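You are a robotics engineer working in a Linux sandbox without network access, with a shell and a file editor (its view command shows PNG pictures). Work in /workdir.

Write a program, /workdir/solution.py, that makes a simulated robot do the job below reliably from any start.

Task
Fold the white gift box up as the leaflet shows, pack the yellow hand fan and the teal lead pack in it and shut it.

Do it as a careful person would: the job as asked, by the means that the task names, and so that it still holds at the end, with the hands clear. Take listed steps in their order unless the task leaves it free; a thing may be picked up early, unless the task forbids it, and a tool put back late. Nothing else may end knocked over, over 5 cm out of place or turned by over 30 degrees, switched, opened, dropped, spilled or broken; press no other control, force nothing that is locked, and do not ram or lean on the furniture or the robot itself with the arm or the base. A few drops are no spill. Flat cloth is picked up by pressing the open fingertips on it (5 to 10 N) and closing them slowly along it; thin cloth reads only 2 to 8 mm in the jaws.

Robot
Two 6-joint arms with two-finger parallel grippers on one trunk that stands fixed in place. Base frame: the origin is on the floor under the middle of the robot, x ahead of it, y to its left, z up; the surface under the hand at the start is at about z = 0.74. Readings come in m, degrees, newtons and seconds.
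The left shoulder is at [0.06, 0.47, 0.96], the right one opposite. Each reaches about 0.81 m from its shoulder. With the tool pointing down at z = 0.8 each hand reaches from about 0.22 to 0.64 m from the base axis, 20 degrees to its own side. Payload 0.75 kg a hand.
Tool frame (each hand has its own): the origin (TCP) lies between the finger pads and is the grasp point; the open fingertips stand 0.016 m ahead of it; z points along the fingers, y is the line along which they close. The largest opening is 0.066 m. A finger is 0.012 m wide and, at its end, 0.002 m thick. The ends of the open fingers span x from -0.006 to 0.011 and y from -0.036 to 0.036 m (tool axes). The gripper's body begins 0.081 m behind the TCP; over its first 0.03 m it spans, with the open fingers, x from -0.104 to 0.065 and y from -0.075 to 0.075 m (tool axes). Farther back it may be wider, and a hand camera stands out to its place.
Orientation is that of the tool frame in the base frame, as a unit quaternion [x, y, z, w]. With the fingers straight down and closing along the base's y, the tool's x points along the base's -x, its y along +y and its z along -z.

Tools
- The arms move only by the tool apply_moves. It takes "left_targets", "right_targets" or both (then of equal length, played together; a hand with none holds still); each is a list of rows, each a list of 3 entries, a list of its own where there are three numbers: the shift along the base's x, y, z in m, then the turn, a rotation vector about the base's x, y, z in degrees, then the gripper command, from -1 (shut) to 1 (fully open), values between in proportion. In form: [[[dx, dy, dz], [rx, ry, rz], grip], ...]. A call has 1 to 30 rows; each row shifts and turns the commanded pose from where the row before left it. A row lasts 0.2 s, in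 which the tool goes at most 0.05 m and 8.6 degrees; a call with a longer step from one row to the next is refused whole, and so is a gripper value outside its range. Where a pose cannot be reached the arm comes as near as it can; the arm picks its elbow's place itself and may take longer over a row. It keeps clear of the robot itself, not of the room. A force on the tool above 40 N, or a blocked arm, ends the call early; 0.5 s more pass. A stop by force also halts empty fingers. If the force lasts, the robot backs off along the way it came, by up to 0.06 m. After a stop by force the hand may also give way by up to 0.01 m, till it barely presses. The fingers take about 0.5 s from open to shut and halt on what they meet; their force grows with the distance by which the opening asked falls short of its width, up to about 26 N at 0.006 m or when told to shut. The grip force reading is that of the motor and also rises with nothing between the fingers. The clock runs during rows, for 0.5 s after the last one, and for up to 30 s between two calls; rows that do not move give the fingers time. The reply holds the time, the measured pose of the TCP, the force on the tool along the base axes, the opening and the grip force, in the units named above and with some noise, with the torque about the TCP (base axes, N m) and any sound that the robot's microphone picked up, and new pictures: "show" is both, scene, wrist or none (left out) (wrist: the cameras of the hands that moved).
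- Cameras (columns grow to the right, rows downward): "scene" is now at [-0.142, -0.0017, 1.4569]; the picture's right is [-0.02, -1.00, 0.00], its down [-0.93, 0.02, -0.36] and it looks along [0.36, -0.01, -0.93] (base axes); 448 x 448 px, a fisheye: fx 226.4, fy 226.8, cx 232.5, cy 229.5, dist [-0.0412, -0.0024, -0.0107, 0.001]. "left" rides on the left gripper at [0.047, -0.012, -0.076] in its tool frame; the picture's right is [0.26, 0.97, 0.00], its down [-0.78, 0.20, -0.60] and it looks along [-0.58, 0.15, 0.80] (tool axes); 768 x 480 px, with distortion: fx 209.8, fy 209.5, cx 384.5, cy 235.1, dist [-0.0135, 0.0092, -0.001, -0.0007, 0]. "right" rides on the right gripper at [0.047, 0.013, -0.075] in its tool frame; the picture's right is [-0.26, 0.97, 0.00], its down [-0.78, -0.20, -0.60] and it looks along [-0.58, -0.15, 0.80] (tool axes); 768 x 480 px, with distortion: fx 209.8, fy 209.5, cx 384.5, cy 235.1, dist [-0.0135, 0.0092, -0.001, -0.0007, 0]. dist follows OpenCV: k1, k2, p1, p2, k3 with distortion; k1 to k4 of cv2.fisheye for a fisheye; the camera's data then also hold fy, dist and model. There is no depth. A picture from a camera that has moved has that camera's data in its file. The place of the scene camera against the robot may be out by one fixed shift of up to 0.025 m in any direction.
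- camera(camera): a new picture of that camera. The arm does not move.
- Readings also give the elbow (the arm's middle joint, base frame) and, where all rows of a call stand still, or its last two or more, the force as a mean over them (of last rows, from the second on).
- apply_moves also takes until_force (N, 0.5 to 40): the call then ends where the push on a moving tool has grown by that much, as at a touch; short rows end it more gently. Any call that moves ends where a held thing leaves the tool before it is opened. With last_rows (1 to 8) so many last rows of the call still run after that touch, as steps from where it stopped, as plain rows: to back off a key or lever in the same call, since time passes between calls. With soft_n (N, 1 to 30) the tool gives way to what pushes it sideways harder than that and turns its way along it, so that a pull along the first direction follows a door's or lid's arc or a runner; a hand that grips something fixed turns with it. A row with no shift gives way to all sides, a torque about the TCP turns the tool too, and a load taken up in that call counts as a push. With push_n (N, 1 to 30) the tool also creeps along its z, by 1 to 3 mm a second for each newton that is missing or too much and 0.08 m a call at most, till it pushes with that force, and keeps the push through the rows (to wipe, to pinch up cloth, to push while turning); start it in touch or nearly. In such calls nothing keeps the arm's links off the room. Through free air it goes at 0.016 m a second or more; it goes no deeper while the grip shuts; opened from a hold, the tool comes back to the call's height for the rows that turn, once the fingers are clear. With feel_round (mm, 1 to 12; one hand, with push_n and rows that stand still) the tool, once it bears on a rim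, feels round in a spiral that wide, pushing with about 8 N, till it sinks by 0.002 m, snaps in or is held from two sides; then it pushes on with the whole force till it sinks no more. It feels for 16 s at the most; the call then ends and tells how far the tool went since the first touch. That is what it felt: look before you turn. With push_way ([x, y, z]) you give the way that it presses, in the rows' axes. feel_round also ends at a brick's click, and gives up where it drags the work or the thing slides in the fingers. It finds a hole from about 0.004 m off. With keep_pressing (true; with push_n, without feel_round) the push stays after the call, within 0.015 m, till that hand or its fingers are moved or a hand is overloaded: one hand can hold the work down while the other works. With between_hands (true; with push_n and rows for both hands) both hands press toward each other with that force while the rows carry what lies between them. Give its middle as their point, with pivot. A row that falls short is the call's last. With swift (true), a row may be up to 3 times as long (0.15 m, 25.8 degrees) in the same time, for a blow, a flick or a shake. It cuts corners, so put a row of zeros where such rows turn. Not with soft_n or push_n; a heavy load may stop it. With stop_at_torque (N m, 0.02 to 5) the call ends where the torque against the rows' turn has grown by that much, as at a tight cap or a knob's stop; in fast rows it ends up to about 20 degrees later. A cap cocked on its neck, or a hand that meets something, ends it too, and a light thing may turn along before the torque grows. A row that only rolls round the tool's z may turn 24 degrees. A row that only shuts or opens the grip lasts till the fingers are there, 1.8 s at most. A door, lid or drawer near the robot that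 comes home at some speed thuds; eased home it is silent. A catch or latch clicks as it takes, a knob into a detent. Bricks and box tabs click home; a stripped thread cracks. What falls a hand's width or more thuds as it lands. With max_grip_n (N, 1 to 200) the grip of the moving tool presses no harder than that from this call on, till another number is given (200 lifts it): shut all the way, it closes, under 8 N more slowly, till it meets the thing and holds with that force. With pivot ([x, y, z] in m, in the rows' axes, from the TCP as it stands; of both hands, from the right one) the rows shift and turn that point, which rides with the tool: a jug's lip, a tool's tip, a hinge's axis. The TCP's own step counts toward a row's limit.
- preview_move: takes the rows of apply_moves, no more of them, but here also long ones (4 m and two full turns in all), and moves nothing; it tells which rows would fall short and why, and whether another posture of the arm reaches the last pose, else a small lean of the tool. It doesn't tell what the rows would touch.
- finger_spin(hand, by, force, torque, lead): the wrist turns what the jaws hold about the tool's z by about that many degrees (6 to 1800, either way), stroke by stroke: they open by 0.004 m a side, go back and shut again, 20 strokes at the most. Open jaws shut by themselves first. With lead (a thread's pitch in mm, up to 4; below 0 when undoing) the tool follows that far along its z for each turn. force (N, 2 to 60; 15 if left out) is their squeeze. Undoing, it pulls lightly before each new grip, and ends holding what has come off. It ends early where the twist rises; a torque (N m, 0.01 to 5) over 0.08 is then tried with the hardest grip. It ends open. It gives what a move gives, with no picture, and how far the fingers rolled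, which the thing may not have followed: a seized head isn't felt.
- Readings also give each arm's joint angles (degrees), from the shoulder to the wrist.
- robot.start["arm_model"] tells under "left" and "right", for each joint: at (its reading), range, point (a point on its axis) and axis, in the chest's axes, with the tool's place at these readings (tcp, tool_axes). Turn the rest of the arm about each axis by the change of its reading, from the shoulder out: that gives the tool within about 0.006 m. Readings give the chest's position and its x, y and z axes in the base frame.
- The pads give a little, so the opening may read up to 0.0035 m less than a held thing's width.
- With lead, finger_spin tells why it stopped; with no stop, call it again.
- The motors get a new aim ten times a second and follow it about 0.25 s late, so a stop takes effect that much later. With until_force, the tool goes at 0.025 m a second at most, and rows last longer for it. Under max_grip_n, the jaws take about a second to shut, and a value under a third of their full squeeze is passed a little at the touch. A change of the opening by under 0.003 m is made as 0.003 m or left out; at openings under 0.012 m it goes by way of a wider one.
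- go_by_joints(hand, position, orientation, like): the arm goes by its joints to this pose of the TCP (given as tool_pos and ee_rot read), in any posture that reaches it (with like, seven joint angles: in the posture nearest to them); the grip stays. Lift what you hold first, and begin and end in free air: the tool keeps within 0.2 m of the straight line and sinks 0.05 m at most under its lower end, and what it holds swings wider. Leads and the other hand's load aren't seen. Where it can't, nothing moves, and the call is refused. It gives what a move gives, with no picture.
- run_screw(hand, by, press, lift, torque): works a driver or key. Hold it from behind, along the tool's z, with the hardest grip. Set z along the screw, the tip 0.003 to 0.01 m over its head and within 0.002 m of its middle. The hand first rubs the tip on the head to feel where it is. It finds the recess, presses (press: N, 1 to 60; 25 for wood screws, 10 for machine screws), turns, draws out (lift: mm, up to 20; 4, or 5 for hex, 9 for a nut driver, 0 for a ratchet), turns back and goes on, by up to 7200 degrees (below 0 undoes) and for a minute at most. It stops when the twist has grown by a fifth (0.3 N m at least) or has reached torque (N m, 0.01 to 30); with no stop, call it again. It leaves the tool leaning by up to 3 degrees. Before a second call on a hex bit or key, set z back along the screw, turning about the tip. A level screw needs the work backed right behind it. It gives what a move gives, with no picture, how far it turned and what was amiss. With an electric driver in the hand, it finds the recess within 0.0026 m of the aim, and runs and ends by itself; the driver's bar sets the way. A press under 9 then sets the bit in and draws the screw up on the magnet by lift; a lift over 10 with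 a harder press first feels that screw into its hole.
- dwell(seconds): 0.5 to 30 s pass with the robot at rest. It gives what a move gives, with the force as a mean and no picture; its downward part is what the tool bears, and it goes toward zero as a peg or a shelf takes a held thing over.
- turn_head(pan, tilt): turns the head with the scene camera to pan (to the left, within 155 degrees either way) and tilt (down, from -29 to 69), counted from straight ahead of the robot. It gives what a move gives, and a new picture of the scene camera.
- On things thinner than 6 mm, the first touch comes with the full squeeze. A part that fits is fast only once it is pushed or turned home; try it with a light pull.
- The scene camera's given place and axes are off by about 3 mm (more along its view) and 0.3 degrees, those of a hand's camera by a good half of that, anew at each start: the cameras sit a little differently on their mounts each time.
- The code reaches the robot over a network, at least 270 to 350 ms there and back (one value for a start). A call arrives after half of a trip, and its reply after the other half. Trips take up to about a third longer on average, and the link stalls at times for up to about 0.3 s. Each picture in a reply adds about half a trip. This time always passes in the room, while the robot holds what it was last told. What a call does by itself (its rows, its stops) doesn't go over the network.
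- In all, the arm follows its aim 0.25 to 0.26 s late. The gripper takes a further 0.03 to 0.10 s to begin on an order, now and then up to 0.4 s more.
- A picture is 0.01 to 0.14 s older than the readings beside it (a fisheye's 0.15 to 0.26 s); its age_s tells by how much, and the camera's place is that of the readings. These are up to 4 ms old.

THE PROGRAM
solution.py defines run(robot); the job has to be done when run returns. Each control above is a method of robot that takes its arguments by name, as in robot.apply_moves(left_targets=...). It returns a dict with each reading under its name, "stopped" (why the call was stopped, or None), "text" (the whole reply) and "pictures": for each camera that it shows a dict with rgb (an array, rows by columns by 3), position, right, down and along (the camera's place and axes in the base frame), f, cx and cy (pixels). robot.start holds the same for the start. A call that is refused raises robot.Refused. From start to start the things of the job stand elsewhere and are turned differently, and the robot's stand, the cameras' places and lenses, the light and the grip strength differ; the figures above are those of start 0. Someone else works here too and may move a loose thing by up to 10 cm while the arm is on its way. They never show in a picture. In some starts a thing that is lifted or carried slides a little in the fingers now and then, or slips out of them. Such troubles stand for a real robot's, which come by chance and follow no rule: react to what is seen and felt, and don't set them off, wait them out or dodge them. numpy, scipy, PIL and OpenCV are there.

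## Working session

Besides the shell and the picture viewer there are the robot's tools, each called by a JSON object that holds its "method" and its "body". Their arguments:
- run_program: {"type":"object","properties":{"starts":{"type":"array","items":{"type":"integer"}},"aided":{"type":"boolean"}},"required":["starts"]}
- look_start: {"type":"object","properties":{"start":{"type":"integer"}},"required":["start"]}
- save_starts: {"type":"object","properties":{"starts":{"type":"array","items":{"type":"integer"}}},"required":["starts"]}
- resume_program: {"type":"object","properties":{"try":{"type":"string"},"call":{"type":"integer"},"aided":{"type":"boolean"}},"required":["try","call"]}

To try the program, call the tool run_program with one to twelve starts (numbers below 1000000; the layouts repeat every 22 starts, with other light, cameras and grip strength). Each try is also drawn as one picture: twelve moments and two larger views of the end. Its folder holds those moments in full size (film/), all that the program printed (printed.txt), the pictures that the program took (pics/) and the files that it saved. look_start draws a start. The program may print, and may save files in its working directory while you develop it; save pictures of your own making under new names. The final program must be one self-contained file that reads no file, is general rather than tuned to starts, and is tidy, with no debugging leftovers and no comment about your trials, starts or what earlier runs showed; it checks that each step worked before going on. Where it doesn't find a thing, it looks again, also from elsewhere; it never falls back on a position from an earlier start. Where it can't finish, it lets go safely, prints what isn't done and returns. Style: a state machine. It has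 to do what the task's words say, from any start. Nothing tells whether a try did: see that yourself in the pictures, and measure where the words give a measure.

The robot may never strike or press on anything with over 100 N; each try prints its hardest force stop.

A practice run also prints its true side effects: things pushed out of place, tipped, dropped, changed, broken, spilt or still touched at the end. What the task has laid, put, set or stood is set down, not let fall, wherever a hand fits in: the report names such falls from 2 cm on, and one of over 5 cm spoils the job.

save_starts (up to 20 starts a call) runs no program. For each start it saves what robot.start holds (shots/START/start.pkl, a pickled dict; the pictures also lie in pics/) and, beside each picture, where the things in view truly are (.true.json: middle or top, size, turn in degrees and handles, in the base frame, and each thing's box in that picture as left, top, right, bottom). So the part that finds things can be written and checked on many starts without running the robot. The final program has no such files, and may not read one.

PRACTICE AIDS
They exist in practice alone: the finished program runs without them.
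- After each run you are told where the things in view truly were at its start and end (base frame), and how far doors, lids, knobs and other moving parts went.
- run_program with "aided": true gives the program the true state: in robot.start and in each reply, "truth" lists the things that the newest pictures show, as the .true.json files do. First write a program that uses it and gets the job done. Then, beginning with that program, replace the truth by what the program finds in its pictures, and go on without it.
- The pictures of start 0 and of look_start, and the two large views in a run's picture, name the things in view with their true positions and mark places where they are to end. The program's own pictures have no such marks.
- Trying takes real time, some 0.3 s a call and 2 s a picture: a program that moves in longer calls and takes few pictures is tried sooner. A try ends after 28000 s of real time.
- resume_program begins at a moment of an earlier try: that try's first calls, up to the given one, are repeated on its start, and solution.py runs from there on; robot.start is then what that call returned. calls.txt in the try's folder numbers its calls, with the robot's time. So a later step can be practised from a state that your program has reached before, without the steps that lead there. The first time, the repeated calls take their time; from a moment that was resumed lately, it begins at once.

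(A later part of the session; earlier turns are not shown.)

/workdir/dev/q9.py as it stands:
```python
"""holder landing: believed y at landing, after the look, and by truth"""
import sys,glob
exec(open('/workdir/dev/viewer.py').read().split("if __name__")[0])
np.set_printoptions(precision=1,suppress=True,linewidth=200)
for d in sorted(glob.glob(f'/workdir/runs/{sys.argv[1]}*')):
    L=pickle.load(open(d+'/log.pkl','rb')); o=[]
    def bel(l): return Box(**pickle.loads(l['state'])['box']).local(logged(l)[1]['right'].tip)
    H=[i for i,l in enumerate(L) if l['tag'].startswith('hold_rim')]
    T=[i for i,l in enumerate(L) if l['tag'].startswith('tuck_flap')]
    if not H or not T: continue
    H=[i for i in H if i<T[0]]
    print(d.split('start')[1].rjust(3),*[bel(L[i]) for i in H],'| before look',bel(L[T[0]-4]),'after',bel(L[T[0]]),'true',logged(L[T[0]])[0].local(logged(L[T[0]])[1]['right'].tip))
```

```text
truly, parts that move: white gift box right back ear turns from 90 (shut) to 0 (open) degrees: 0 at the start, -77.4 to 154.9 on the way, 89.5 at the end; white gift box right lid wing turns from 90 (shut) to 0 (open) degrees: 0 at the start, 0 to 172 on the way, 98.6 at the end; white gift box back wall turns from 90 (shut) to 0 (open) degrees: -0 at the start, -0 to 166.3 on the way, 91 at the end; white gift box right outer wall turns from 90 (shut) to 0 (open) degrees: -0 at the start, -0 to 90 on the way, 89.7 at the end; white gift box left inner wall turns from 90 (shut) to 0 (open) degrees: 0 at the start, 0 to 107.3 on the way, 91.7 at the end; white gift box lid turns from 90 (shut) to 0 (open) degrees: -0 at the start, -140 to 1.5 on the way, 1.5 at the end; white gift box right wall top turns from 90 (shut) to 0 (open) degrees: 0 at the start, -3.5 to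 92 on the way, 88.6 at the end; white gift box left wall top turns from 90 (shut) to 0 (open) degrees: 0 at the start, -2 to 94.1 on the way, 87.7 at the end
Trouble in "swing the lid over": the right hand has slipped off the rim.
Trouble in "swing the lid over": the flap is not in the left jaws.
Trouble in "swing the lid over": the flap is not in the left jaws.
Trouble in "swing the lid over": the flap is not in the left jaws.
Not done: swing the lid over, tuck the flap in, press the lid shut.
n388 real 955 (412, -23, -19.0, 0) lid=2

start 117: the program ran to its end; ended at 1021 s after 466 calls; force stops 1, the hardest at 40 N; side effects: none; picture: runs/090_start117/film.png
truly, at the start (base frame, m): white gift box middle [0.337, 0.009, 0.741], turned -99.0 degrees; yellow hand fan middle [0.54, 0.305, 0.774], turned -92.0 degrees; white gift box inside top [0.341, 0.009, 0.742], turned -99.0 degrees; teal lead pack middle [0.391, -0.346, 0.751], turned -88.0 degrees; white gift box right outer wall middle [0.313, -0.145, 0.741], turned to -0.0 degrees (shut 90.0, open 0.0); white gift box right wall top middle [0.307, -0.184, 0.741], turned to 0.0 degrees (shut 90.0, open 0.0); white gift box right back ear middle [0.404, -0.142, 0.741], turned to 0.0 degrees (shut 90.0, open 0.0); white gift box right inner wall middle [0.301, -0.223, 0.741], turned to 0.0 degrees (shut 90.0, open 0.0); white gift box right front ear middle [0.227, -0.115, 0.741], turned to -0.0 degrees (shut 90.0, open 0.0); white gift box back wall middle [0.427, -0.005, 0.741], turned to -0.0 degrees (shut 90.0, open 0.0); white gift box right lid wing middle [0.495, -0.155, 0.741], turned to 0.0 degrees (shut 90.0, open 0.0); white gift box front wall middle [0.247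, 0.023, 0.741], turned to -0.0 degrees (shut 90.0, open 0.0); white gift box left outer wall middle [0.361, 0.164, 0.741], turned to -0.0 degrees (shut 90.0, open 0.0); white gift box left front ear middle [0.27, 0.161, 0.741], turned to -0.0 degrees (shut 90.0, open 0.0); white gift box left wall top middle [0.367, 0.203, 0.741], turned to 0.0 degrees (shut 90.0, open 0.0); white gift box lid middle [0.516, -0.018, 0.741], turned to -0.0 degrees (shut 90.0, open 0.0)
truly, at the end (base frame, m): white gift box middle [0.409, -0.007, 0.741], turned -99.0 degrees; yellow hand fan middle [0.438, -0.009, 0.786], turned 75.0 degrees; white gift box inside top [0.413, -0.007, 0.742], turned -99.0 degrees; teal lead pack middle [0.422, 0.046, 0.753], turned 169.0 degrees; white gift box right lid wing middle [0.442, -0.122, 0.875], turned to 92.3 degrees (shut 90.0, open 0.0); white gift box left lid wing middle [0.477, 0.087, 0.875], turned to 103.7 degrees (shut 90.0, open 0.0); white gift box left wall top middle [0.428, 0.108, 0.816], turned to 86.6 degrees (shut 90.0, open 0.0); white gift box right wall top middle [0.391, -0.121, 0.816], turned to 96.6 degrees (shut 90.0, open 0.0); white gift box right back ear middle [0.42, -0.126, 0.777], turned to 89.5 degrees (shut 90.0, open 0.0); white gift box left outer wall middle [0.429, 0.11, 0.779], turned to 89.6 degrees (shut 90.0, open 0.0); white gift box right outer wall middle [0.39, -0.124, 0.779], turned to 89.7 degrees (shut 90.0, open 0.0); white gift box left inner wall middle [0.428, 0.105, 0.779], turned to 92.8 degrees (shut 90.0, open 0.0); white gift box right inner wall middle [0.391, -0.119, 0.779], turned to 82.8 degrees (shut 90.0, open 0.0); white gift box left back ear middle [0.458, 0.103, 0.777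], turned to 89.5 degrees (shut 90.0, open 0.0); white gift box tuck flap middle [0.49, -0.02, 0.941], turned to 55.1 degrees (shut 90.0, open 0.0); white gift box lid middle [0.485, -0.019, 0.863], turned to -24.3 degrees (shut 90.0, open 0.0)
truly, parts that move: white gift box right outer wall turns from 90 (shut) to 0 (open) degrees: -0 at the start, -0 to 90.3 on the way, 89.7 at the end; white gift box right wall top turns from 90 (shut) to 0 (open) degrees: 0 at the start, -3.5 to 100.2 on the way, 96.6 at the end; white gift box right back ear turns from 90 (shut) to 0 (open) degrees: 0 at the start, -72.7 to 153.9 on the way, 89.5 at the end; white gift box right inner wall turns from 90 (shut) to 0 (open) degrees: 0 at the start, -1.8 to 107 on the way, 82.8 at the end; white gift box right front ear turns from 90 (shut) to 0 (open) degrees: -0 at the start, -75.1 to 165.9 on the way, 89.5 at the end; white gift box back wall turns from 90 (shut) to 0 (open) degrees: -0 at the start, -0 to 164.7 on the way, 89.2 at the end; white gift box right lid wing turns from 90 (shut) to 0 (open) degrees: 0 at the start, 0 to 172 on the way, 92.3 at the end; white gift box front wall turns from 90 (shut) to 0 (open) degrees: -0 at the start, -0 to 163.5 on the way, 89.3 at the end
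Trouble in "tuck the flap in": a pose is out of reach.
Trouble in "swing the lid over": the right hand has slipped off the rim.
Trouble in "tuck the flap in": a pose is out of reach.
Trouble in "tuck the flap in": a pose is out of reach.
Trouble in "swing the lid over": the box does not look as it should.
Trouble in "swing the lid over": the box does not look as it should.
Trouble in "swing the lid over": the box does not look as it should.
Not done: swing the lid over, tuck the flap in, press the lid shut.
n466 real 1216 (409, -7, -9.0, 0) lid=-24

start 118: the program ran to its end; ended at 934 s after 419 calls; force stops 1, the hardest at 40 N; side effects: none; picture: runs/090_start118/film.png
truly, at the start (base frame, m): white gift box middle [0.296, -0.035, 0.741], turned -106.0 degrees; yellow hand fan middle [0.389, 0.4, 0.774], turned 90.0 degrees; white gift box inside top [0.3, -0.036, 0.742], turned -106.0 degrees; teal lead pack middle [0.542, -0.295, 0.751], turned -152.0 degrees; white gift box left outer wall middle [0.34, 0.115, 0.741], turned to -0.0 degrees (shut 90.0, open 0.0); white gift box left wall top middle [0.351, 0.153, 0.741], turned to 0.0 degrees (shut 90.0, open 0.0); white gift box left inner wall middle [0.362, 0.19, 0.741], turned to 0.0 degrees (shut 90.0, open 0.0); white gift box left back ear middle [0.421, 0.074, 0.741], turned to 0.0 degrees (shut 90.0, open 0.0); white gift box left front ear middle [0.249, 0.124, 0.741], turned to -0.0 degrees (shut 90.0, open 0.0); white gift box back wall middle [0.384, -0.061, 0.741], turned to -0.0 degrees (shut 90.0, open 0.0); white gift box front wall middle [0.209, -0.01, 0.741], turned to -0.0 degrees (shut 90.0, open 0.0); white gift box left lid wing middle [0.509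, 0.047, 0.741], turned to 0.0 degrees (shut 90.0, open 0.0); white gift box lid middle [0.47, -0.086, 0.741], turned to -0.0 degrees (shut 90.0, open 0.0); white gift box right back ear middle [0.343, -0.194, 0.741], turned to 0.0 degrees (shut 90.0, open 0.0); white gift box tuck flap middle [0.553, -0.11, 0.741], turned to -0.0 degrees (shut 90.0, open 0.0); white gift box right outer wall middle [0.253, -0.185, 0.741], turned to -0.0 degrees (shut 90.0, open 0.0)
truly, at the end (base frame, m): white gift box middle [0.366, -0.051, 0.741], turned -99.0 degrees; yellow hand fan middle [0.37, -0.054, 0.786], turned 81.0 degrees; white gift box inside top [0.37, -0.051, 0.742], turned -99.0 degrees; teal lead pack middle [0.38, -0.001, 0.753], turned 171.0 degrees; white gift box right lid wing middle [0.384, -0.164, 0.873], turned to 92.4 degrees (shut 90.0, open 0.0); white gift box right wall top middle [0.347, -0.165, 0.816], turned to 88.0 degrees (shut 90.0, open 0.0); white gift box left lid wing middle [0.419, 0.05, 0.873], turned to 93.2 degrees (shut 90.0, open 0.0); white gift box tuck flap middle [0.418, -0.059, 0.945], turned to 50.9 degrees (shut 90.0, open 0.0); white gift box right back ear middle [0.376, -0.17, 0.777], turned to 89.5 degrees (shut 90.0, open 0.0); white gift box right outer wall middle [0.347, -0.168, 0.779], turned to 89.7 degrees (shut 90.0, open 0.0); white gift box right inner wall middle [0.347, -0.163, 0.779], turned to 91.4 degrees (shut 90.0, open 0.0); white gift box left wall top middle [0.385, 0.064, 0.816], turned to 89.2 degrees (shut 90.0, open 0.0); white gift box lid middle [0.429, -0.061, 0.867], turned to -12.7 degrees (shut 90.0, open 0.0); white gift box left outer wall middle [0.385, 0.066, 0.779], turned to 89.7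 degrees (shut 90.0, open 0.0); white gift box left inner wall middle [0.385, 0.061, 0.779], turned to 90.2 degrees (shut 90.0, open 0.0); white gift box left back ear middle [0.414, 0.059, 0.777], turned to 89.5 degrees (shut 90.0, open 0.0)
truly, parts that move: white gift box left outer wall turns from 90 (shut) to 0 (open) degrees: -0 at the start, -0.3 to 90.3 on the way, 89.7 at the end; white gift box left wall top turns from 90 (shut) to 0 (open) degrees: 0 at the start, -1.8 to 96.3 on the way, 89.2 at the end; white gift box left inner wall turns from 90 (shut) to 0 (open) degrees: 0 at the start, 0 to 106.7 on the way, 90.2 at the end; white gift box left back ear turns from 90 (shut) to 0 (open) degrees: 0 at the start, -73.2 to 152.6 on the way, 89.5 at the end; white gift box left front ear turns from 90 (shut) to 0 (open) degrees: -0 at the start, -74.7 to 164.8 on the way, 89.5 at the end; white gift box back wall turns from 90 (shut) to 0 (open) degrees: -0 at the start, -0 to 165 on the way, 90.7 at the end; white gift box front wall turns from 90 (shut) to 0 (open) degrees: -0 at the start, -0 to 163.6 on the way, 89.6 at the end; white gift box left lid wing turns from 90 (shut) to 0 (open) degrees: 0 at the start, 0 to 172 on the way, 93.2 at the end
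Trouble in "tuck the flap in": a pose is out of reach.
Trouble in "tuck the flap in": a pose is out of reach.
Trouble in "swing the lid over": the flap is not in the left jaws.
Trouble in "swing the lid over": the flap is not in the left jaws.
Trouble in "swing the lid over": the flap is not in the left jaws.
Trouble in "swing the lid over": the flap is not in the left jaws.
Not done: swing the lid over, tuck the flap in, press the lid shut.
n419 real 1058 (366, -51, -9.0, 0) lid=-13

start 119: the program ran to its end; ended at 954 s after 433 calls; force stops 1, the hardest at 40 N; side effects: none; picture: runs/090_start119/film.png
truly, at the start (base frame, m): white gift box middle [0.299, -0.058, 0.741], turned -105.0 degrees; yellow hand fan middle [0.451, 0.248, 0.774], turned -67.0 degrees; white gift box inside top [0.303, -0.059, 0.742], turned -105.0 degrees; teal lead pack middle [0.295, -0.485, 0.751], turned -116.0 degrees; white gift box right back ear middle [0.35, -0.216, 0.741], turned to 0.0 degrees (shut 90.0, open 0.0); white gift box right lid wing middle [0.439, -0.237, 0.741], turned to 0.0 degrees (shut 90.0, open 0.0); white gift box right wall top middle [0.25, -0.247, 0.741], turned to 0.0 degrees (shut 90.0, open 0.0); white gift box right inner wall middle [0.24, -0.285, 0.741], turned to 0.0 degrees (shut 90.0, open 0.0); white gift box right outer wall middle [0.26, -0.209, 0.741], turned to -0.0 degrees (shut 90.0, open 0.0); white gift box left front ear middle [0.249, 0.1, 0.741], turned to -0.0 degrees (shut 90.0, open 0.0); white gift box left outer wall middle [0.339, 0.093, 0.741], turned to -0.0 degrees (shut 90.0, open 0.0); white gift box left wall top middle [0.349, 0.132, 0.741], turned to 0.0 degrees (shut 90.0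, open 0.0); white gift box front wall middle [0.212, -0.035, 0.741], turned to -0.0 degrees (shut 90.0, open 0.0); white gift box left back ear middle [0.421, 0.055, 0.741], turned to 0.0 degrees (shut 90.0, open 0.0); white gift box back wall middle [0.388, -0.081, 0.741], turned to -0.0 degrees (shut 90.0, open 0.0); white gift box left inner wall middle [0.359, 0.17, 0.741], turned to 0.0 degrees (shut 90.0, open 0.0)
truly, at the end (base frame, m): white gift box middle [0.378, -0.053, 0.741], turned -98.0 degrees; yellow hand fan middle [0.382, -0.054, 0.786], turned 82.0 degrees; white gift box inside top [0.382, -0.053, 0.742], turned -98.0 degrees; teal lead pack middle [0.39, -0.002, 0.753], turned 172.0 degrees; white gift box right lid wing middle [0.399, -0.164, 0.873], turned to 95.3 degrees (shut 90.0, open 0.0); white gift box right wall top middle [0.361, -0.168, 0.816], turned to 96.8 degrees (shut 90.0, open 0.0); white gift box left lid wing middle [0.431, 0.051, 0.873], turned to 89.9 degrees (shut 90.0, open 0.0); white gift box tuck flap middle [0.431, -0.06, 0.944], turned to 55.4 degrees (shut 90.0, open 0.0); white gift box right back ear middle [0.39, -0.172, 0.777], turned to 89.5 degrees (shut 90.0, open 0.0); white gift box right outer wall middle [0.36, -0.17, 0.779], turned to 89.7 degrees (shut 90.0, open 0.0); white gift box right inner wall middle [0.361, -0.165, 0.779], turned to 82.7 degrees (shut 90.0, open 0.0); white gift box left wall top middle [0.395, 0.062, 0.816], turned to 88.2 degrees (shut 90.0, open 0.0); white gift box lid middle [0.442, -0.062, 0.867], turned to -13.6 degrees (shut 90.0, open 0.0); white gift box left outer wall middle [0.395, 0.065, 0.779], turned to 89.7 degrees (shut 90.0, open 0.0); white gift box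 left inner wall middle [0.394, 0.06, 0.779], turned to 91.2 degrees (shut 90.0, open 0.0); white gift box left back ear middle [0.424, 0.058, 0.777], turned to 89.5 degrees (shut 90.0, open 0.0)
truly, parts that move: white gift box right back ear turns from 90 (shut) to 0 (open) degrees: 0 at the start, -75.9 to 153.4 on the way, 89.5 at the end; white gift box right lid wing turns from 90 (shut) to 0 (open) degrees: 0 at the start, 0 to 172 on the way, 95.3 at the end; white gift box right wall top turns from 90 (shut) to 0 (open) degrees: 0 at the start, -1 to 97 on the way, 96.8 at the end; white gift box right inner wall turns from 90 (shut) to 0 (open) degrees: 0 at the start, 0 to 99.6 on the way, 82.7 at the end; white gift box right outer wall turns from 90 (shut) to 0 (open) degrees: -0 at the start, -0 to 90.4 on the way, 89.7 at the end; white gift box left front ear turns from 90 (shut) to 0 (open) degrees: -0 at the start, -75.4 to 162.9 on the way, 89.5 at the end; white gift box left outer wall turns from 90 (shut) to 0 (open) degrees: -0 at the start, -0.2 to 90.3 on the way, 89.7 at the end; white gift box left wall top turns from 90 (shut) to 0 (open) degrees: 0 at the start, -1.7 to 92 on the way, 88.2 at the end
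Trouble in "tuck the flap in": a pose is out of reach.
Trouble in "tuck the flap in": a pose is out of reach.
Trouble in "tuck the flap in": a pose is out of reach.
Trouble in "swing the lid over": the flap is not in the left jaws.
Trouble in "swing the lid over": the flap is not in the left jaws.
Trouble in "swing the lid over": the flap is not in the left jaws.
Trouble in "swing the lid over": the flap is not in the left jaws.
Not done: swing the lid over, tuck the flap in, press the lid shut.
n433 real 1094 (378, -53, -8.0, 0) lid=-14

start 120: the program ran to its end; ended at 894 s after 405 calls; force stops 0; side effects: none; picture: runs/090_start120/film.png
truly, at the start (base frame, m): white gift box middle [0.323, 0.002, 0.741], turned -120.0 degrees; yellow hand fan middle [0.338, 0.397, 0.774], turned 154.0 degrees; white gift box inside top [0.327, 0.0, 0.742], turned -120.0 degrees; teal lead pack middle [0.364, -0.353, 0.751], turned -33.0 degrees; white gift box front wall middle [0.245, 0.048, 0.741], turned to -0.0 degrees (shut 90.0, open 0.0); white gift box right outer wall middle [0.244, -0.132, 0.741], turned to -0.0 degrees (shut 90.0, open 0.0); white gift box left front ear middle [0.317, 0.168, 0.741], turned to -0.0 degrees (shut 90.0, open 0.0); white gift box right back ear middle [0.329, -0.163, 0.741], turned to 0.0 degrees (shut 90.0, open 0.0); white gift box right wall top middle [0.224, -0.167, 0.741], turned to 0.0 degrees (shut 90.0, open 0.0); white gift box right front ear middle [0.175, -0.073, 0.741], turned to -0.0 degrees (shut 90.0, open 0.0); white gift box left outer wall middle [0.402, 0.137, 0.741], turned to -0.0 degrees (shut 90.0, open 0.0); white gift box back wall middle [0.402, -0.044, 0.741], turned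 to -0.0 degrees (shut 90.0, open 0.0); white gift box right inner wall middle [0.204, -0.201, 0.741], turned to 0.0 degrees (shut 90.0, open 0.0); white gift box left wall top middle [0.422, 0.171, 0.741], turned to 0.0 degrees (shut 90.0, open 0.0); white gift box right lid wing middle [0.409, -0.209, 0.741], turned to 0.0 degrees (shut 90.0, open 0.0); white gift box left back ear middle [0.471, 0.078, 0.741], turned to 0.0 degrees (shut 90.0, open 0.0)
truly, at the end (base frame, m): white gift box middle [0.377, -0.001, 0.741], turned -91.0 degrees; white gift box left wall top middle [0.38, 0.115, 0.816], turned to 88.5 degrees (shut 90.0, open 0.0); white gift box right wall top middle [0.374, -0.117, 0.816], turned to 90.0 degrees (shut 90.0, open 0.0); white gift box left lid wing middle [0.381, 0.106, 0.786], turned to 96.4 degrees (shut 90.0, open 0.0); white gift box right lid wing middle [0.375, -0.107, 0.786], turned to 97.7 degrees (shut 90.0, open 0.0); white gift box left outer wall middle [0.38, 0.118, 0.779], turned to 89.7 degrees (shut 90.0, open 0.0); white gift box right outer wall middle [0.374, -0.119, 0.779], turned to 89.7 degrees (shut 90.0, open 0.0); white gift box left inner wall middle [0.38, 0.112, 0.779], turned to 91.0 degrees (shut 90.0, open 0.0); white gift box right inner wall middle [0.374, -0.114, 0.779], turned to 89.4 degrees (shut 90.0, open 0.0); white gift box lid middle [0.377, -0.001, 0.814], turned to 91.5 degrees (shut 90.0, open 0.0); white gift box back wall middle [0.43, -0.002, 0.779], turned to 90.8 degrees (shut 90.0, open 0.0); white gift box front wall middle [0.323, 0.001, 0.778], turned to 89.4 degrees (shut 90.0, open 0.0); white gift box tuck flap middle [0.325, 0.0, 0.777], turned to 88.2 degrees (shut 90.0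, open 0.0); gift box leaflet middle [0.765, 0.024, 0.873], turned -90.0 degrees
truly, parts that move: white gift box front wall turns from 90 (shut) to 0 (open) degrees: -0 at the start, -0 to 164.7 on the way, 89.4 at the end; white gift box right outer wall turns from 90 (shut) to 0 (open) degrees: -0 at the start, -0.2 to 90.3 on the way, 89.7 at the end; white gift box left front ear turns from 90 (shut) to 0 (open) degrees: -0 at the start, -78.3 to 161.9 on the way, 89.5 at the end; white gift box right back ear turns from 90 (shut) to 0 (open) degrees: 0 at the start, -74.2 to 154 on the way, 89.5 at the end; white gift box right wall top turns from 90 (shut) to 0 (open) degrees: 0 at the start, -3.6 to 97 on the way, 90 at the end; white gift box right front ear turns from 90 (shut) to 0 (open) degrees: -0 at the start, -78.3 to 161.5 on the way, 89.5 at the end; white gift box left outer wall turns from 90 (shut) to 0 (open) degrees: -0 at the start, -0.3 to 90.3 on the way, 89.7 at the end; white gift box back wall turns from 90 (shut) to 0 (open) degrees: -0 at the start, -0 to 165 on the way, 90.8 at the end
Trouble in "swing the lid over": the right hand has slipped off the rim.
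Trouble in "swing the lid over": the flap is not in the left jaws.
Done: the box is folded, packed and shut.
n405 real 1067 (377, -1, -1.0, 0) lid=92

start 121: the program ran to its end; ended at 930 s after 416 calls; force stops 0; side effects: none; picture: runs/090_start121/film.png
truly, at the start (base frame, m): white gift box middle [0.291, 0.08, 0.741], turned -77.0 degrees; yellow hand fan middle [0.433, 0.377, 0.774], turned 113.0 degrees; white gift box inside top [0.295, 0.081, 0.742], turned -77.0 degrees; teal lead pack middle [0.486, -0.211, 0.751], turned 34.0 degrees; white gift box left lid wing middle [0.435, 0.256, 0.741], turned to 0.0 degrees (shut 90.0, open 0.0); white gift box left back ear middle [0.346, 0.236, 0.741], turned to 0.0 degrees (shut 90.0, open 0.0); white gift box lid middle [0.467, 0.121, 0.741], turned to -0.0 degrees (shut 90.0, open 0.0); white gift box back wall middle [0.38, 0.101, 0.741], turned to -0.0 degrees (shut 90.0, open 0.0); white gift box left outer wall middle [0.255, 0.232, 0.741], turned to -0.0 degrees (shut 90.0, open 0.0); white gift box tuck flap middle [0.551, 0.141, 0.741], turned to -0.0 degrees (shut 90.0, open 0.0); white gift box left wall top middle [0.246, 0.27, 0.741], turned to 0.0 degrees (shut 90.0, open 0.0); white gift box left inner wall middle [0.237, 0.309, 0.741], turned to 0.0 degrees (shut 90.0, open 0.0); white gift box right lid wing middle [0.499, -0.013, 0.741], turned to 0.0 degrees (shut 90.0, open 0.0); white gift box right back ear middle [0.41, -0.036, 0.741], turned to 0.0 degrees (shut 90.0, open 0.0); white gift box front wall middle [0.203, 0.059, 0.741], turned to -0.0 degrees (shut 90.0, open 0.0); gift box leaflet middle [0.712, 0.063, 0.873], turned -92.0 degrees
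truly, at the end (base frame, m): white gift box middle [0.378, -0.046, 0.741], turned -101.0 degrees; yellow hand fan middle [0.379, -0.05, 0.786], turned 79.0 degrees; white gift box inside top [0.382, -0.047, 0.742], turned -101.0 degrees; teal lead pack middle [0.394, 0.006, 0.753], turned -10.0 degrees; white gift box right lid wing middle [0.392, -0.16, 0.873], turned to 92.4 degrees (shut 90.0, open 0.0); white gift box right wall top middle [0.355, -0.16, 0.816], turned to 96.7 degrees (shut 90.0, open 0.0); white gift box left lid wing middle [0.435, 0.053, 0.873], turned to 94.1 degrees (shut 90.0, open 0.0); white gift box tuck flap middle [0.429, -0.056, 0.943], turned to 56.6 degrees (shut 90.0, open 0.0); white gift box right back ear middle [0.384, -0.166, 0.777], turned to 89.5 degrees (shut 90.0, open 0.0); white gift box right outer wall middle [0.355, -0.162, 0.779], turned to 89.7 degrees (shut 90.0, open 0.0); white gift box left wall top middle [0.401, 0.068, 0.816], turned to 87.0 degrees (shut 90.0, open 0.0); white gift box right inner wall middle [0.356, -0.157, 0.779], turned to 83.2 degrees (shut 90.0, open 0.0); white gift box lid middle [0.441, -0.059, 0.867], turned to -13.5 degrees (shut 90.0, open 0.0); white gift box left outer wall middle [0.401, 0.07, 0.779], turned to 89.7 degrees (shut 90.0, open 0.0); white gift box left inner wall middle [0.4, 0.065, 0.779], turned to 92.5 degrees (shut 90.0, open 0.0); white gift box left back ear middle [0.43, 0.062, 0.777], turned to 89.5 degrees (shut 90.0, open 0.0)
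truly, parts that move: white gift box left lid wing turns from 90 (shut) to 0 (open) degrees: 0 at the start, 0 to 172 on the way, 94.1 at the end; white gift box left back ear turns from 90 (shut) to 0 (open) degrees: 0 at the start, -75 to 152.1 on the way, 89.5 at the end; white gift box lid turns from 90 (shut) to 0 (open) degrees: -0 at the start, -140 to 13.1 on the way, -13.5 at the end; white gift box back wall turns from 90 (shut) to 0 (open) degrees: -0 at the start, -0 to 165.6 on the way, 90.7 at the end; white gift box left outer wall turns from 90 (shut) to 0 (open) degrees: -0 at the start, -0 to 90.3 on the way, 89.7 at the end; white gift box tuck flap turns from 90 (shut) to 0 (open) degrees: -0 at the start, -0 to 104 on the way, 56.6 at the end; white gift box left wall top turns from 90 (shut) to 0 (open) degrees: 0 at the start, -1.8 to 92.1 on the way, 87 at the end; white gift box left inner wall turns from 90 (shut) to 0 (open) degrees: 0 at the start, 0 to 106.6 on the way, 92.5 at the end
Trouble in "tuck the flap in": a pose is out of reach.
Trouble in "tuck the flap in": a pose is out of reach.
Trouble in "tuck the flap in": a pose is out of reach.
Trouble in "swing the lid over": the flap is not in the left jaws.
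Trouble in "swing the lid over": the flap is not in the left jaws.
Trouble in "swing the lid over": the flap is not in the left jaws.
Trouble in "swing the lid over": the flap is not in the left jaws.
Not done: swing the lid over, tuck the flap in, press the lid shut.
n416 real 1099 (378, -46, -11.0, 0) lid=-14

start 122: the program ran to its end; ended at 874 s after 394 calls; force stops 0; side effects: none; picture: runs/090_start122/film.png
truly, at the start (base frame, m): white gift box middle [0.318, 0.058, 0.741], turned -96.0 degrees; yellow hand fan middle [0.437, 0.383, 0.774], turned 13.0 degrees; white gift box inside top [0.322, 0.058, 0.742], turned -96.0 degrees; teal lead pack middle [0.57, -0.195, 0.751], turned 61.0 degrees; white gift box left wall top middle [0.337, 0.253, 0.741], turned to 0.0 degrees (shut 90.0, open 0.0); white gift box left outer wall middle [0.333, 0.213, 0.741], turned to -0.0 degrees (shut 90.0, open 0.0); white gift box left inner wall middle [0.341, 0.292, 0.741], turned to 0.0 degrees (shut 90.0, open 0.0); white gift box left back ear middle [0.42, 0.188, 0.741], turned to 0.0 degrees (shut 90.0, open 0.0); white gift box left front ear middle [0.243, 0.206, 0.741], turned to -0.0 degrees (shut 90.0, open 0.0); white gift box left lid wing middle [0.511, 0.178, 0.741], turned to 0.0 degrees (shut 90.0, open 0.0); white gift box back wall middle [0.408, 0.049, 0.741], turned to -0.0 degrees (shut 90.0, open 0.0); white gift box front wall middle [0.228, 0.067, 0.741], turned to -0.0 degrees (shut 90.0, open 0.0); white gift box lid middle [0.498, 0.04, 0.741], turned to -0.0 degrees (shut 90.0, open 0.0)
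truly, at the end (base frame, m): white gift box middle [0.403, -0.046, 0.741], turned -114.0 degrees; yellow hand fan middle [0.404, -0.051, 0.786], turned 66.0 degrees; white gift box inside top [0.407, -0.047, 0.742], turned -114.0 degrees; teal lead pack middle [0.431, 0.001, 0.753], turned -22.0 degrees; white gift box right lid wing middle [0.391, -0.156, 0.872], turned to 98.3 degrees (shut 90.0, open 0.0); white gift box right wall top middle [0.356, -0.152, 0.816], turned to 95.9 degrees (shut 90.0, open 0.0); white gift box left lid wing middle [0.478, 0.039, 0.872], turned to 94.4 degrees (shut 90.0, open 0.0); white gift box tuck flap middle [0.444, -0.064, 0.944], turned to 53.1 degrees (shut 90.0, open 0.0); white gift box left wall top middle [0.451, 0.06, 0.816], turned to 87.3 degrees (shut 90.0, open 0.0); white gift box lid middle [0.459, -0.071, 0.868], turned to -8.9 degrees (shut 90.0, open 0.0); white gift box right outer wall middle [0.355, -0.154, 0.779], turned to 89.7 degrees (shut 90.0, open 0.0); white gift box left front ear middle [0.423, 0.072, 0.777], turned to 89.5 degrees (shut 90.0, open 0.0); white gift box left outer wall middle [0.452, 0.062, 0.779], turned to 89.7 degrees (shut 90.0, open 0.0); white gift box left inner wall middle [0.45, 0.058, 0.779], turned to 92.1 degrees (shut 90.0, open 0.0); white gift box back wall middle [0.452, -0.068, 0.779], turned to 90.3 degrees (shut 90.0, open 0.0); white gift box front wall middle [0.354, -0.024, 0.778], turned to 89.6 degrees (shut 90.0, open 0.0)
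truly, parts that move: white gift box left wall top turns from 90 (shut) to 0 (open) degrees: 0 at the start, -3.2 to 92.8 on the way, 87.3 at the end; white gift box left outer wall turns from 90 (shut) to 0 (open) degrees: -0 at the start, -0.1 to 90.3 on the way, 89.7 at the end; white gift box left inner wall turns from 90 (shut) to 0 (open) degrees: 0 at the start, 0 to 109.5 on the way, 92.1 at the end; white gift box left back ear turns from 90 (shut) to 0 (open) degrees: 0 at the start, -70.1 to 154.6 on the way, 89.5 at the end; white gift box left front ear turns from 90 (shut) to 0 (open) degrees: -0 at the start, -76.5 to 159.5 on the way, 89.5 at the end; white gift box left lid wing turns from 90 (shut) to 0 (open) degrees: 0 at the start, 0 to 172 on the way, 94.4 at the end; white gift box back wall turns from 90 (shut) to 0 (open) degrees: -0 at the start, -0 to 164.3 on the way, 90.3 at the end; white gift box front wall turns from 90 (shut) to 0 (open) degrees: -0 at the start, -0 to 164.1 on the way, 89.6 at the end
Trouble in "swing the lid over": the box does not look as it should.
Trouble in "swing the lid over": the flap is not in the left jaws.
Trouble in "tuck the flap in": a pose is out of reach.
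Trouble in "tuck the flap in": a pose is out of reach.
Trouble in "swing the lid over": the flap is not in the left jaws.
Trouble in "swing the lid over": the flap is not in the left jaws.
Not done: swing the lid over, tuck the flap in, press the lid shut.
n394 real 1044 (403, -46, -24.0, 0) lid=-9

start 123: the program ran to its end; ended at 885 s after 408 calls; force stops 0; side effects: none; picture: runs/090_start123/film.png
truly, at the start (base frame, m): white gift box middle [0.332, -0.047, 0.741], turned -90.0 degrees; yellow hand fan middle [0.507, 0.245, 0.774], turned -12.0 degrees; white gift box inside top [0.336, -0.047, 0.742], turned -90.0 degrees; teal lead pack middle [0.48, -0.331, 0.751], turned 77.0 degrees; white gift box right back ear middle [0.421, -0.187, 0.741], turned to 0.0 degrees (shut 90.0, open 0.0); white gift box right wall top middle [0.332, -0.243, 0.741], turned to 0.0 degrees (shut 90.0, open 0.0); white gift box right outer wall middle [0.332, -0.203, 0.741], turned to -0.0 degrees (shut 90.0, open 0.0); white gift box right lid wing middle [0.512, -0.185, 0.741], turned to 0.0 degrees (shut 90.0, open 0.0); white gift box right inner wall middle [0.332, -0.282, 0.741], turned to 0.0 degrees (shut 90.0, open 0.0); white gift box left outer wall middle [0.332, 0.109, 0.741], turned to -0.0 degrees (shut 90.0, open 0.0); white gift box left wall top middle [0.332, 0.149, 0.741], turned to 0.0 degrees (shut 90.0, open 0.0); white gift box left inner wall middle [0.332, 0.188, 0.741], turned to 0.0 degrees (shut 90.0, open 0.0); white gift box left back ear middle [0.421, 0.093, 0.741], turned to 0.0 degrees (shut 90.0, open 0.0); white gift box left front ear middle [0.242, 0.093, 0.741], turned to -0.0 degrees (shut 90.0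, open 0.0); white gift box back wall middle [0.423, -0.047, 0.741], turned to -0.0 degrees (shut 90.0, open 0.0); white gift box right front ear middle [0.242, -0.187, 0.741], turned to -0.0 degrees (shut 90.0, open 0.0)
truly, at the end (base frame, m): white gift box middle [0.39, -0.006, 0.741], turned -97.0 degrees; yellow hand fan middle [0.395, -0.005, 0.786], turned 82.0 degrees; white gift box inside top [0.394, -0.006, 0.742], turned -97.0 degrees; teal lead pack middle [0.402, 0.044, 0.753], turned -7.0 degrees; white gift box right lid wing middle [0.419, -0.119, 0.875], turned to 92.8 degrees (shut 90.0, open 0.0); white gift box left lid wing middle [0.449, 0.107, 0.874], turned to 72.2 degrees (shut 90.0, open 0.0); white gift box right wall top middle [0.375, -0.121, 0.816], turned to 89.3 degrees (shut 90.0, open 0.0); white gift box left wall top middle [0.404, 0.11, 0.816], turned to 87.9 degrees (shut 90.0, open 0.0); white gift box right back ear middle [0.405, -0.125, 0.777], turned to 89.5 degrees (shut 90.0, open 0.0); white gift box right outer wall middle [0.375, -0.123, 0.779], turned to 89.7 degrees (shut 90.0, open 0.0); white gift box left outer wall middle [0.405, 0.112, 0.779], turned to 89.7 degrees (shut 90.0, open 0.0); white gift box right inner wall middle [0.376, -0.118, 0.779], turned to 90.2 degrees (shut 90.0, open 0.0); white gift box left inner wall middle [0.404, 0.107, 0.779], turned to 91.6 degrees (shut 90.0, open 0.0); white gift box tuck flap middle [0.454, -0.014, 0.943], turned to 56.4 degrees (shut 90.0, open 0.0); white gift box left back ear middle [0.434, 0.106, 0.777], turned to 89.5 degrees (shut 90.0, open 0.0); white gift box lid middle [0.459, -0.014, 0.866], turned to -18.2 degrees (shut 90.0, open 0.0)
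truly, parts that move: white gift box right back ear turns from 90 (shut) to 0 (open) degrees: 0 at the start, -73.2 to 155.8 on the way, 89.5 at the end; white gift box right wall top turns from 90 (shut) to 0 (open) degrees: 0 at the start, -3.2 to 99.4 on the way, 89.3 at the end; white gift box right outer wall turns from 90 (shut) to 0 (open) degrees: -0 at the start, -0.2 to 90.3 on the way, 89.7 at the end; white gift box right lid wing turns from 90 (shut) to 0 (open) degrees: 0 at the start, 0 to 172 on the way, 92.8 at the end; white gift box right inner wall turns from 90 (shut) to 0 (open) degrees: 0 at the start, -1.1 to 106.3 on the way, 90.2 at the end; white gift box left outer wall turns from 90 (shut) to 0 (open) degrees: -0 at the start, -0.3 to 90.3 on the way, 89.7 at the end; white gift box left wall top turns from 90 (shut) to 0 (open) degrees: 0 at the start, -0.4 to 99.7 on the way, 87.9 at the end; white gift box left inner wall turns from 90 (shut) to 0 (open) degrees: 0 at the start, 0 to 107.2 on the way, 91.6 at the end
Trouble in "tuck the flap in": a pose is out of reach.
Trouble in "tuck the flap in": a pose is out of reach.
Trouble in "tuck the flap in": a pose is out of reach.
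Trouble in "swing the lid over": the flap is not in the left jaws.
Trouble in "swing the lid over": the flap is not in the left jaws.
Trouble in "swing the lid over": the flap is not in the left jaws.
Trouble in "swing the lid over": the flap is not in the left jaws.
Not done: swing the lid over, tuck the flap in, press the lid shut.
n408 real 1003 (390, -6, -7.0, 0) lid=-18
```

```bash
cd /workdir; sed -n '/== swing/,$p' runs/090_start110/dbg.txt | cut -c1-170 | head -48; sed -n '/== swing/,$p' runs/090_start116/dbg.txt | cut -c1-190 | head -50; python3 dev/q9.py 090
```

```text
== swing the lid over 302 t680
#303 swing_lid l e[ 0  0 -2] | 
#304 swing_lid l e[0 1 0] w1.1 | lid=-39 pack=(384,56,755,179,2) rw=158
#305 unclamp_wi<swing_lid r e[1 0 1] | fan=(380,9,788,89,12) flap=2 rw=91
#306 hold_rim<swing_lid r e[-1  2  0] | front=90
  look(51) 307 t694 [377.   2.  -0.] err [-5.1 -1.3  1.2] lid=-30/-38 lw=90/93 rw=90/91
#308 hold_rim<swing_lid r e[-2  2 -1] | lid=-37
#309 settle<hold_rim r e[-1  2 -1] | 
#310 hold_rim<swing_lid r e[-3  1 -1] | box=(379,3,-1.0,0) flap=0 lid=-35 pack=(384,56,754,179,0)
#311 swing_lid l e[-3 -2  1] w1.3 | fan=(382,8,786,88,12) flap=13 lid=-20
#312 swing_lid l e[-3 -2  1] w1.3 | flap=39 lid=-2 pack=(386,55,753,179,0)
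#313 swing_lid l e[-1 -1  2] w1.3 | flap=67 lid=10
#314 swing_lid l e[-1 -1  2] w1.1 | box=(381,3,-2.0,0) fan=(384,7,787,88,12) flap=94 lid=16
#315 swing_lid l e[-3 -1 -1] w1.1 | flap=68 lid=10
#316 swing_lid l e[-3 -1  0] w1.1 | flap=50 lid=4
#317 swing_lid l e[-1 -1  1] | flap=48
== tuck the flap in 317 t713
  look(468) 320 t713 [382.   2.  -2.] err [-2.3 -0.9  0.7] lid=-11/-10 flap=50/48 lw=90/93 rw=90/91
#321 tuck_flap l e[-2 -2 13] | lid=-10
#322 settle<tuck_flap l e[-3 -1  1] | 
#323 tuck_flap l e[-2 -1  4] | 
#324 tuck_flap l e[-1 -1  3] | lid=1
#325 tuck_flap l e[-1 -2  2] | lid=12
#326 tuck_flap l e[ 0 -2  2] | flap=54 lid=21
#327 tuck_flap l e[-1 -1  2] | flap=63 lid=28
#328 tuck_flap l e[1 1 0] | flap=82 lid=31
#329 tuck_flap l e[ 3  5 -5] | back=88 flap=100 lid=38
#330 tuck_flap l e[ 8  5 -5] | flap=119 lid=33
  . roof 121 123
#331 tuck_flap l e[0 0 0] | 
  . roof 121 123
#332 lower_roof<tuck_flap l e[1 0 2] | back=90 lid=36
  . roof 124 122
#333 lower_roof<tuck_flap l e[1 0 2] | lid=40
  . roof 128 123
#334 lower_roof<tuck_flap l e[1 0 2] | lid=44
  . roof 133 123
#335 lower_roof<tuck_flap l e[2 1 2] | lid=49
  . roof 137 124
#336 lower_roof<tuck_flap l e[3 0 3] | flap=121 lid=53
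  . roof 140 126
#337 lower_roof<tuck_flap l e[3 1 4] | lid=57
  . roof 144 126
#338 lower_roof<tuck_flap l e[3 0 2] | flap=123 lid=61
  . roof 150 128
#339 tuck_flap r e[ 2 -1  2] | pack=(388,55,753,178,0)
  . roof 151 127
#340 tuck_flap l e[-3 -1  1] | flap=106 lid=66
== swing the lid over 319 t707
#320 swing_lid l e[-2 -2  3] | front=90
#321 settle<swing_lid l e[-1 -2  2] | 
#322 swing_lid l e[ 1  0 -1] w0.9 | flap=2
#323 unclamp_wi<swing_lid r e[-1  0  2] | rw=96
#324 hold_rim<swing_lid r e[ 0 -1  2] | lid=-36
  look(56) 325 t722 [377.  -6.   1.] err [-3.7 -3.3  0.6] lid=-28/-36 lw=90/91 rw=90/96
#326 hold_rim<swing_lid r e[-2  0  1] | 
#327 hold_rim<swing_lid r e[ -8   9 -17] | box=(375,4,0.0,0) fan=(380,4,786,90,11) pack=(381,58,754,1,0)
#328 swing_lid l e[2 1 1] w0.9 | box=(379,2,-1.0,0) fan=(384,3,786,90,11) flap=13 lid=-21 pack=(385,57,753,0,0)
>> Trouble in "swing the lid over": the right hand has slipped off the rim.
#331 back_off<take_stock l e[-1  1  1] r e[0 0 0] | flap=1 lid=-19
#332 back_off<take_stock l e[ 2 -1  3] r e[-1 -1  0] | lid=-50
  insp(397+19577 425+19807* 426+19802) 337 t739 [384.  -4.  -1.] err [-1.7 -1.  -0.1] lid=-50/-50 flap=54/1 lw=90/91 rw=90/96
== return to the lid 337 t739
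== fold the wings in 337 t739
  insp(169+13452* 169+13449) 340 t745 [384.  -4.  -1.] err [-1.5 -1.1 -0.1] lid=-49/-50 flap=54/1 lw=90/91 rw=90/96
#342 fold_wings l e[-1  1 -2] r e[-1  0 -1] | box=(376,-4,-1.0,0) fan=(380,-4,786,90,11) lid=-53 lw=160 pack=(381,50,753,1,0) rw=166
#343 fold_wings l e[1 0 1] r e[ 1 -1  1] | box=(371,-4,2.0,0) fan=(375,-3,786,92,11) lid=-66 pack=(374,51,753,3,0)
#344 fold_wings l e[2 0 0] r e[ 1  0 -1] | lid=-35 lw=158
#345 unclamp_wi<fold_wings l e[ 1 -1  3] | lw=92
  look(373) 347 t766 [377.  -7.   1.] err [-0.1  1.3  0.4] lid=-35/-35 flap=54/1 lw=90/92 rw=160/166
== swing the lid over 347 t766
#348 swing_lid l e[ 0 -1  3] | 
#349 swing_lid l e[ 1  0 -1] | 
  . MISSED check_pinc<swing_lid
>> Trouble in "swing the lid over": the flap is not in the left jaws.
#352 back_off<take_stock l e[ 1  0 -2] r e[0 0 0] | lid=-41 rw=146
#353 back_off<take_stock l e[1 0 0] r e[1 1 0] | box=(372,-5,0.0,0) fan=(376,-5,786,90,11) lid=-50 pack=(377,49,753,1,0) rw=99
  insp(423+20641* 419+20640) 357 t783 [377. -12.  -1.] err [-1.3 -1.3 -0.6] lid=-50/-50 flap=54/0 lw=91/91 rw=90/99
== return to the lid 357 t783
== fold the wings in 357 t783
  insp(171+13984* 171+13984) 360 t788 [376. -12.  -0.] err [-1.5 -1.5 -0.5] lid=-51/-50 flap=54/0 lw=91/91 rw=90/99
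#363 fold_wings l e[ 1 -1 -1] r e[-1  0 -1] | box=(367,-10,0.0,0) fan=(370,-11,786,91,11) lid=-54 lw=163 pack=(370,44,753,2,0) rw=164
#364 fold_wings l e[ 0 -2  1] r e[0 1 1] | box=(367,-2,1.0,0) fan=(369,-2,786,92,11) lid=-67 lw=161 pack=(369,52,753,3,0)
#365 fold_wings l e[ 2 -1  1] r e[1 0 0] | lid=-36
#366 unclamp_wi<fold_wings l e[ 2 -2  2] | lw=94
  look(352) 368 t810 [374.  -5.   2.] err [ 0.6  1.7 -0.4] lid=-37/-36 flap=54/0 lw=90/94 rw=160/164
== swing the lid over 368 t810
#369 swing_lid l e[ 1 -2  2] | 
#370 swing_lid l e[ 0 -1 -1] | box=(371,-3,0.0,0) fan=(373,-3,786,90,11) pack=(374,52,753,2,0) rw=166
  . MISSED check_pinc<swing_lid
>> Trouble in "swing the lid over": the flap is not in the left jaws.
#373 back_off<take_stock l e[ 0  0 -2] r e[0 0 0] | lid=-41 rw=146
#374 back_off<take_stock l e[1 1 1] r e[-1 -2  1] | box=(408,-23,-21.0,0) fan=(409,-25,786,69,11) pack=(430,26,753,-19,0) rw=130
#375 travel<back_off | box=(412,-23,-19.0,0) fan=(413,-25,786,71,11) lid=2 pack=(432,27,753,-17,0) rw=99
  insp(437+17594 433+17589*) 378 t828 [415. -30. -20.] err [-2.8 -1.8 -0.7] flap=53/0 lw=94/94 rw=91/99
== return to the lid 378 t828
== swing the lid over 380 t836
#381 swing_lid l e[ 0 -1 -1] | 
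110 [ -44.2 -128.   106.1] [ -44.9 -112.8   90.6] [ -46.1 -111.6   81. ] | before look [ -46.6 -110.7   80.8] after [ -48.  -113.3   80.5] true [ -48.9 -114.9   80.5]
113 [ -42.1 -124.3  108.3] [ -41.2 -110.4   93.6] [ -45.7 -110.7   79.9] [ -41.1 -125.9  108.1] [ -41.8 -110.4   92.5] [ -45.6 -110.6   80.8] [ -43.7 -126.   105.4] [ -43.9 -112.1   90.2] [ -45.3 -109.2   79.4] [ -43.4 -125.7  106.3] [ -45.3 -110.9   91.5] [ -46.6 -109.9   79.4] | before look [ -46.2 -111.3   79. ] after [ -44.3 -110.5   79.6] true [ -46.5 -110.1   79.6]
120 [ -45.4 -123.6  107.9] [ -46.9 -111.5   91.6] [ -48. -118.   68.] [ -42.7 -125.   107.6] [ -42.8 -111.2   91.1] [ -47.7 -109.8   78.8] | before look [ -45.5 -112.1   79.2] after [ -45.1 -113.1   79.2] true [ -48.2 -113.2   79.2]
```

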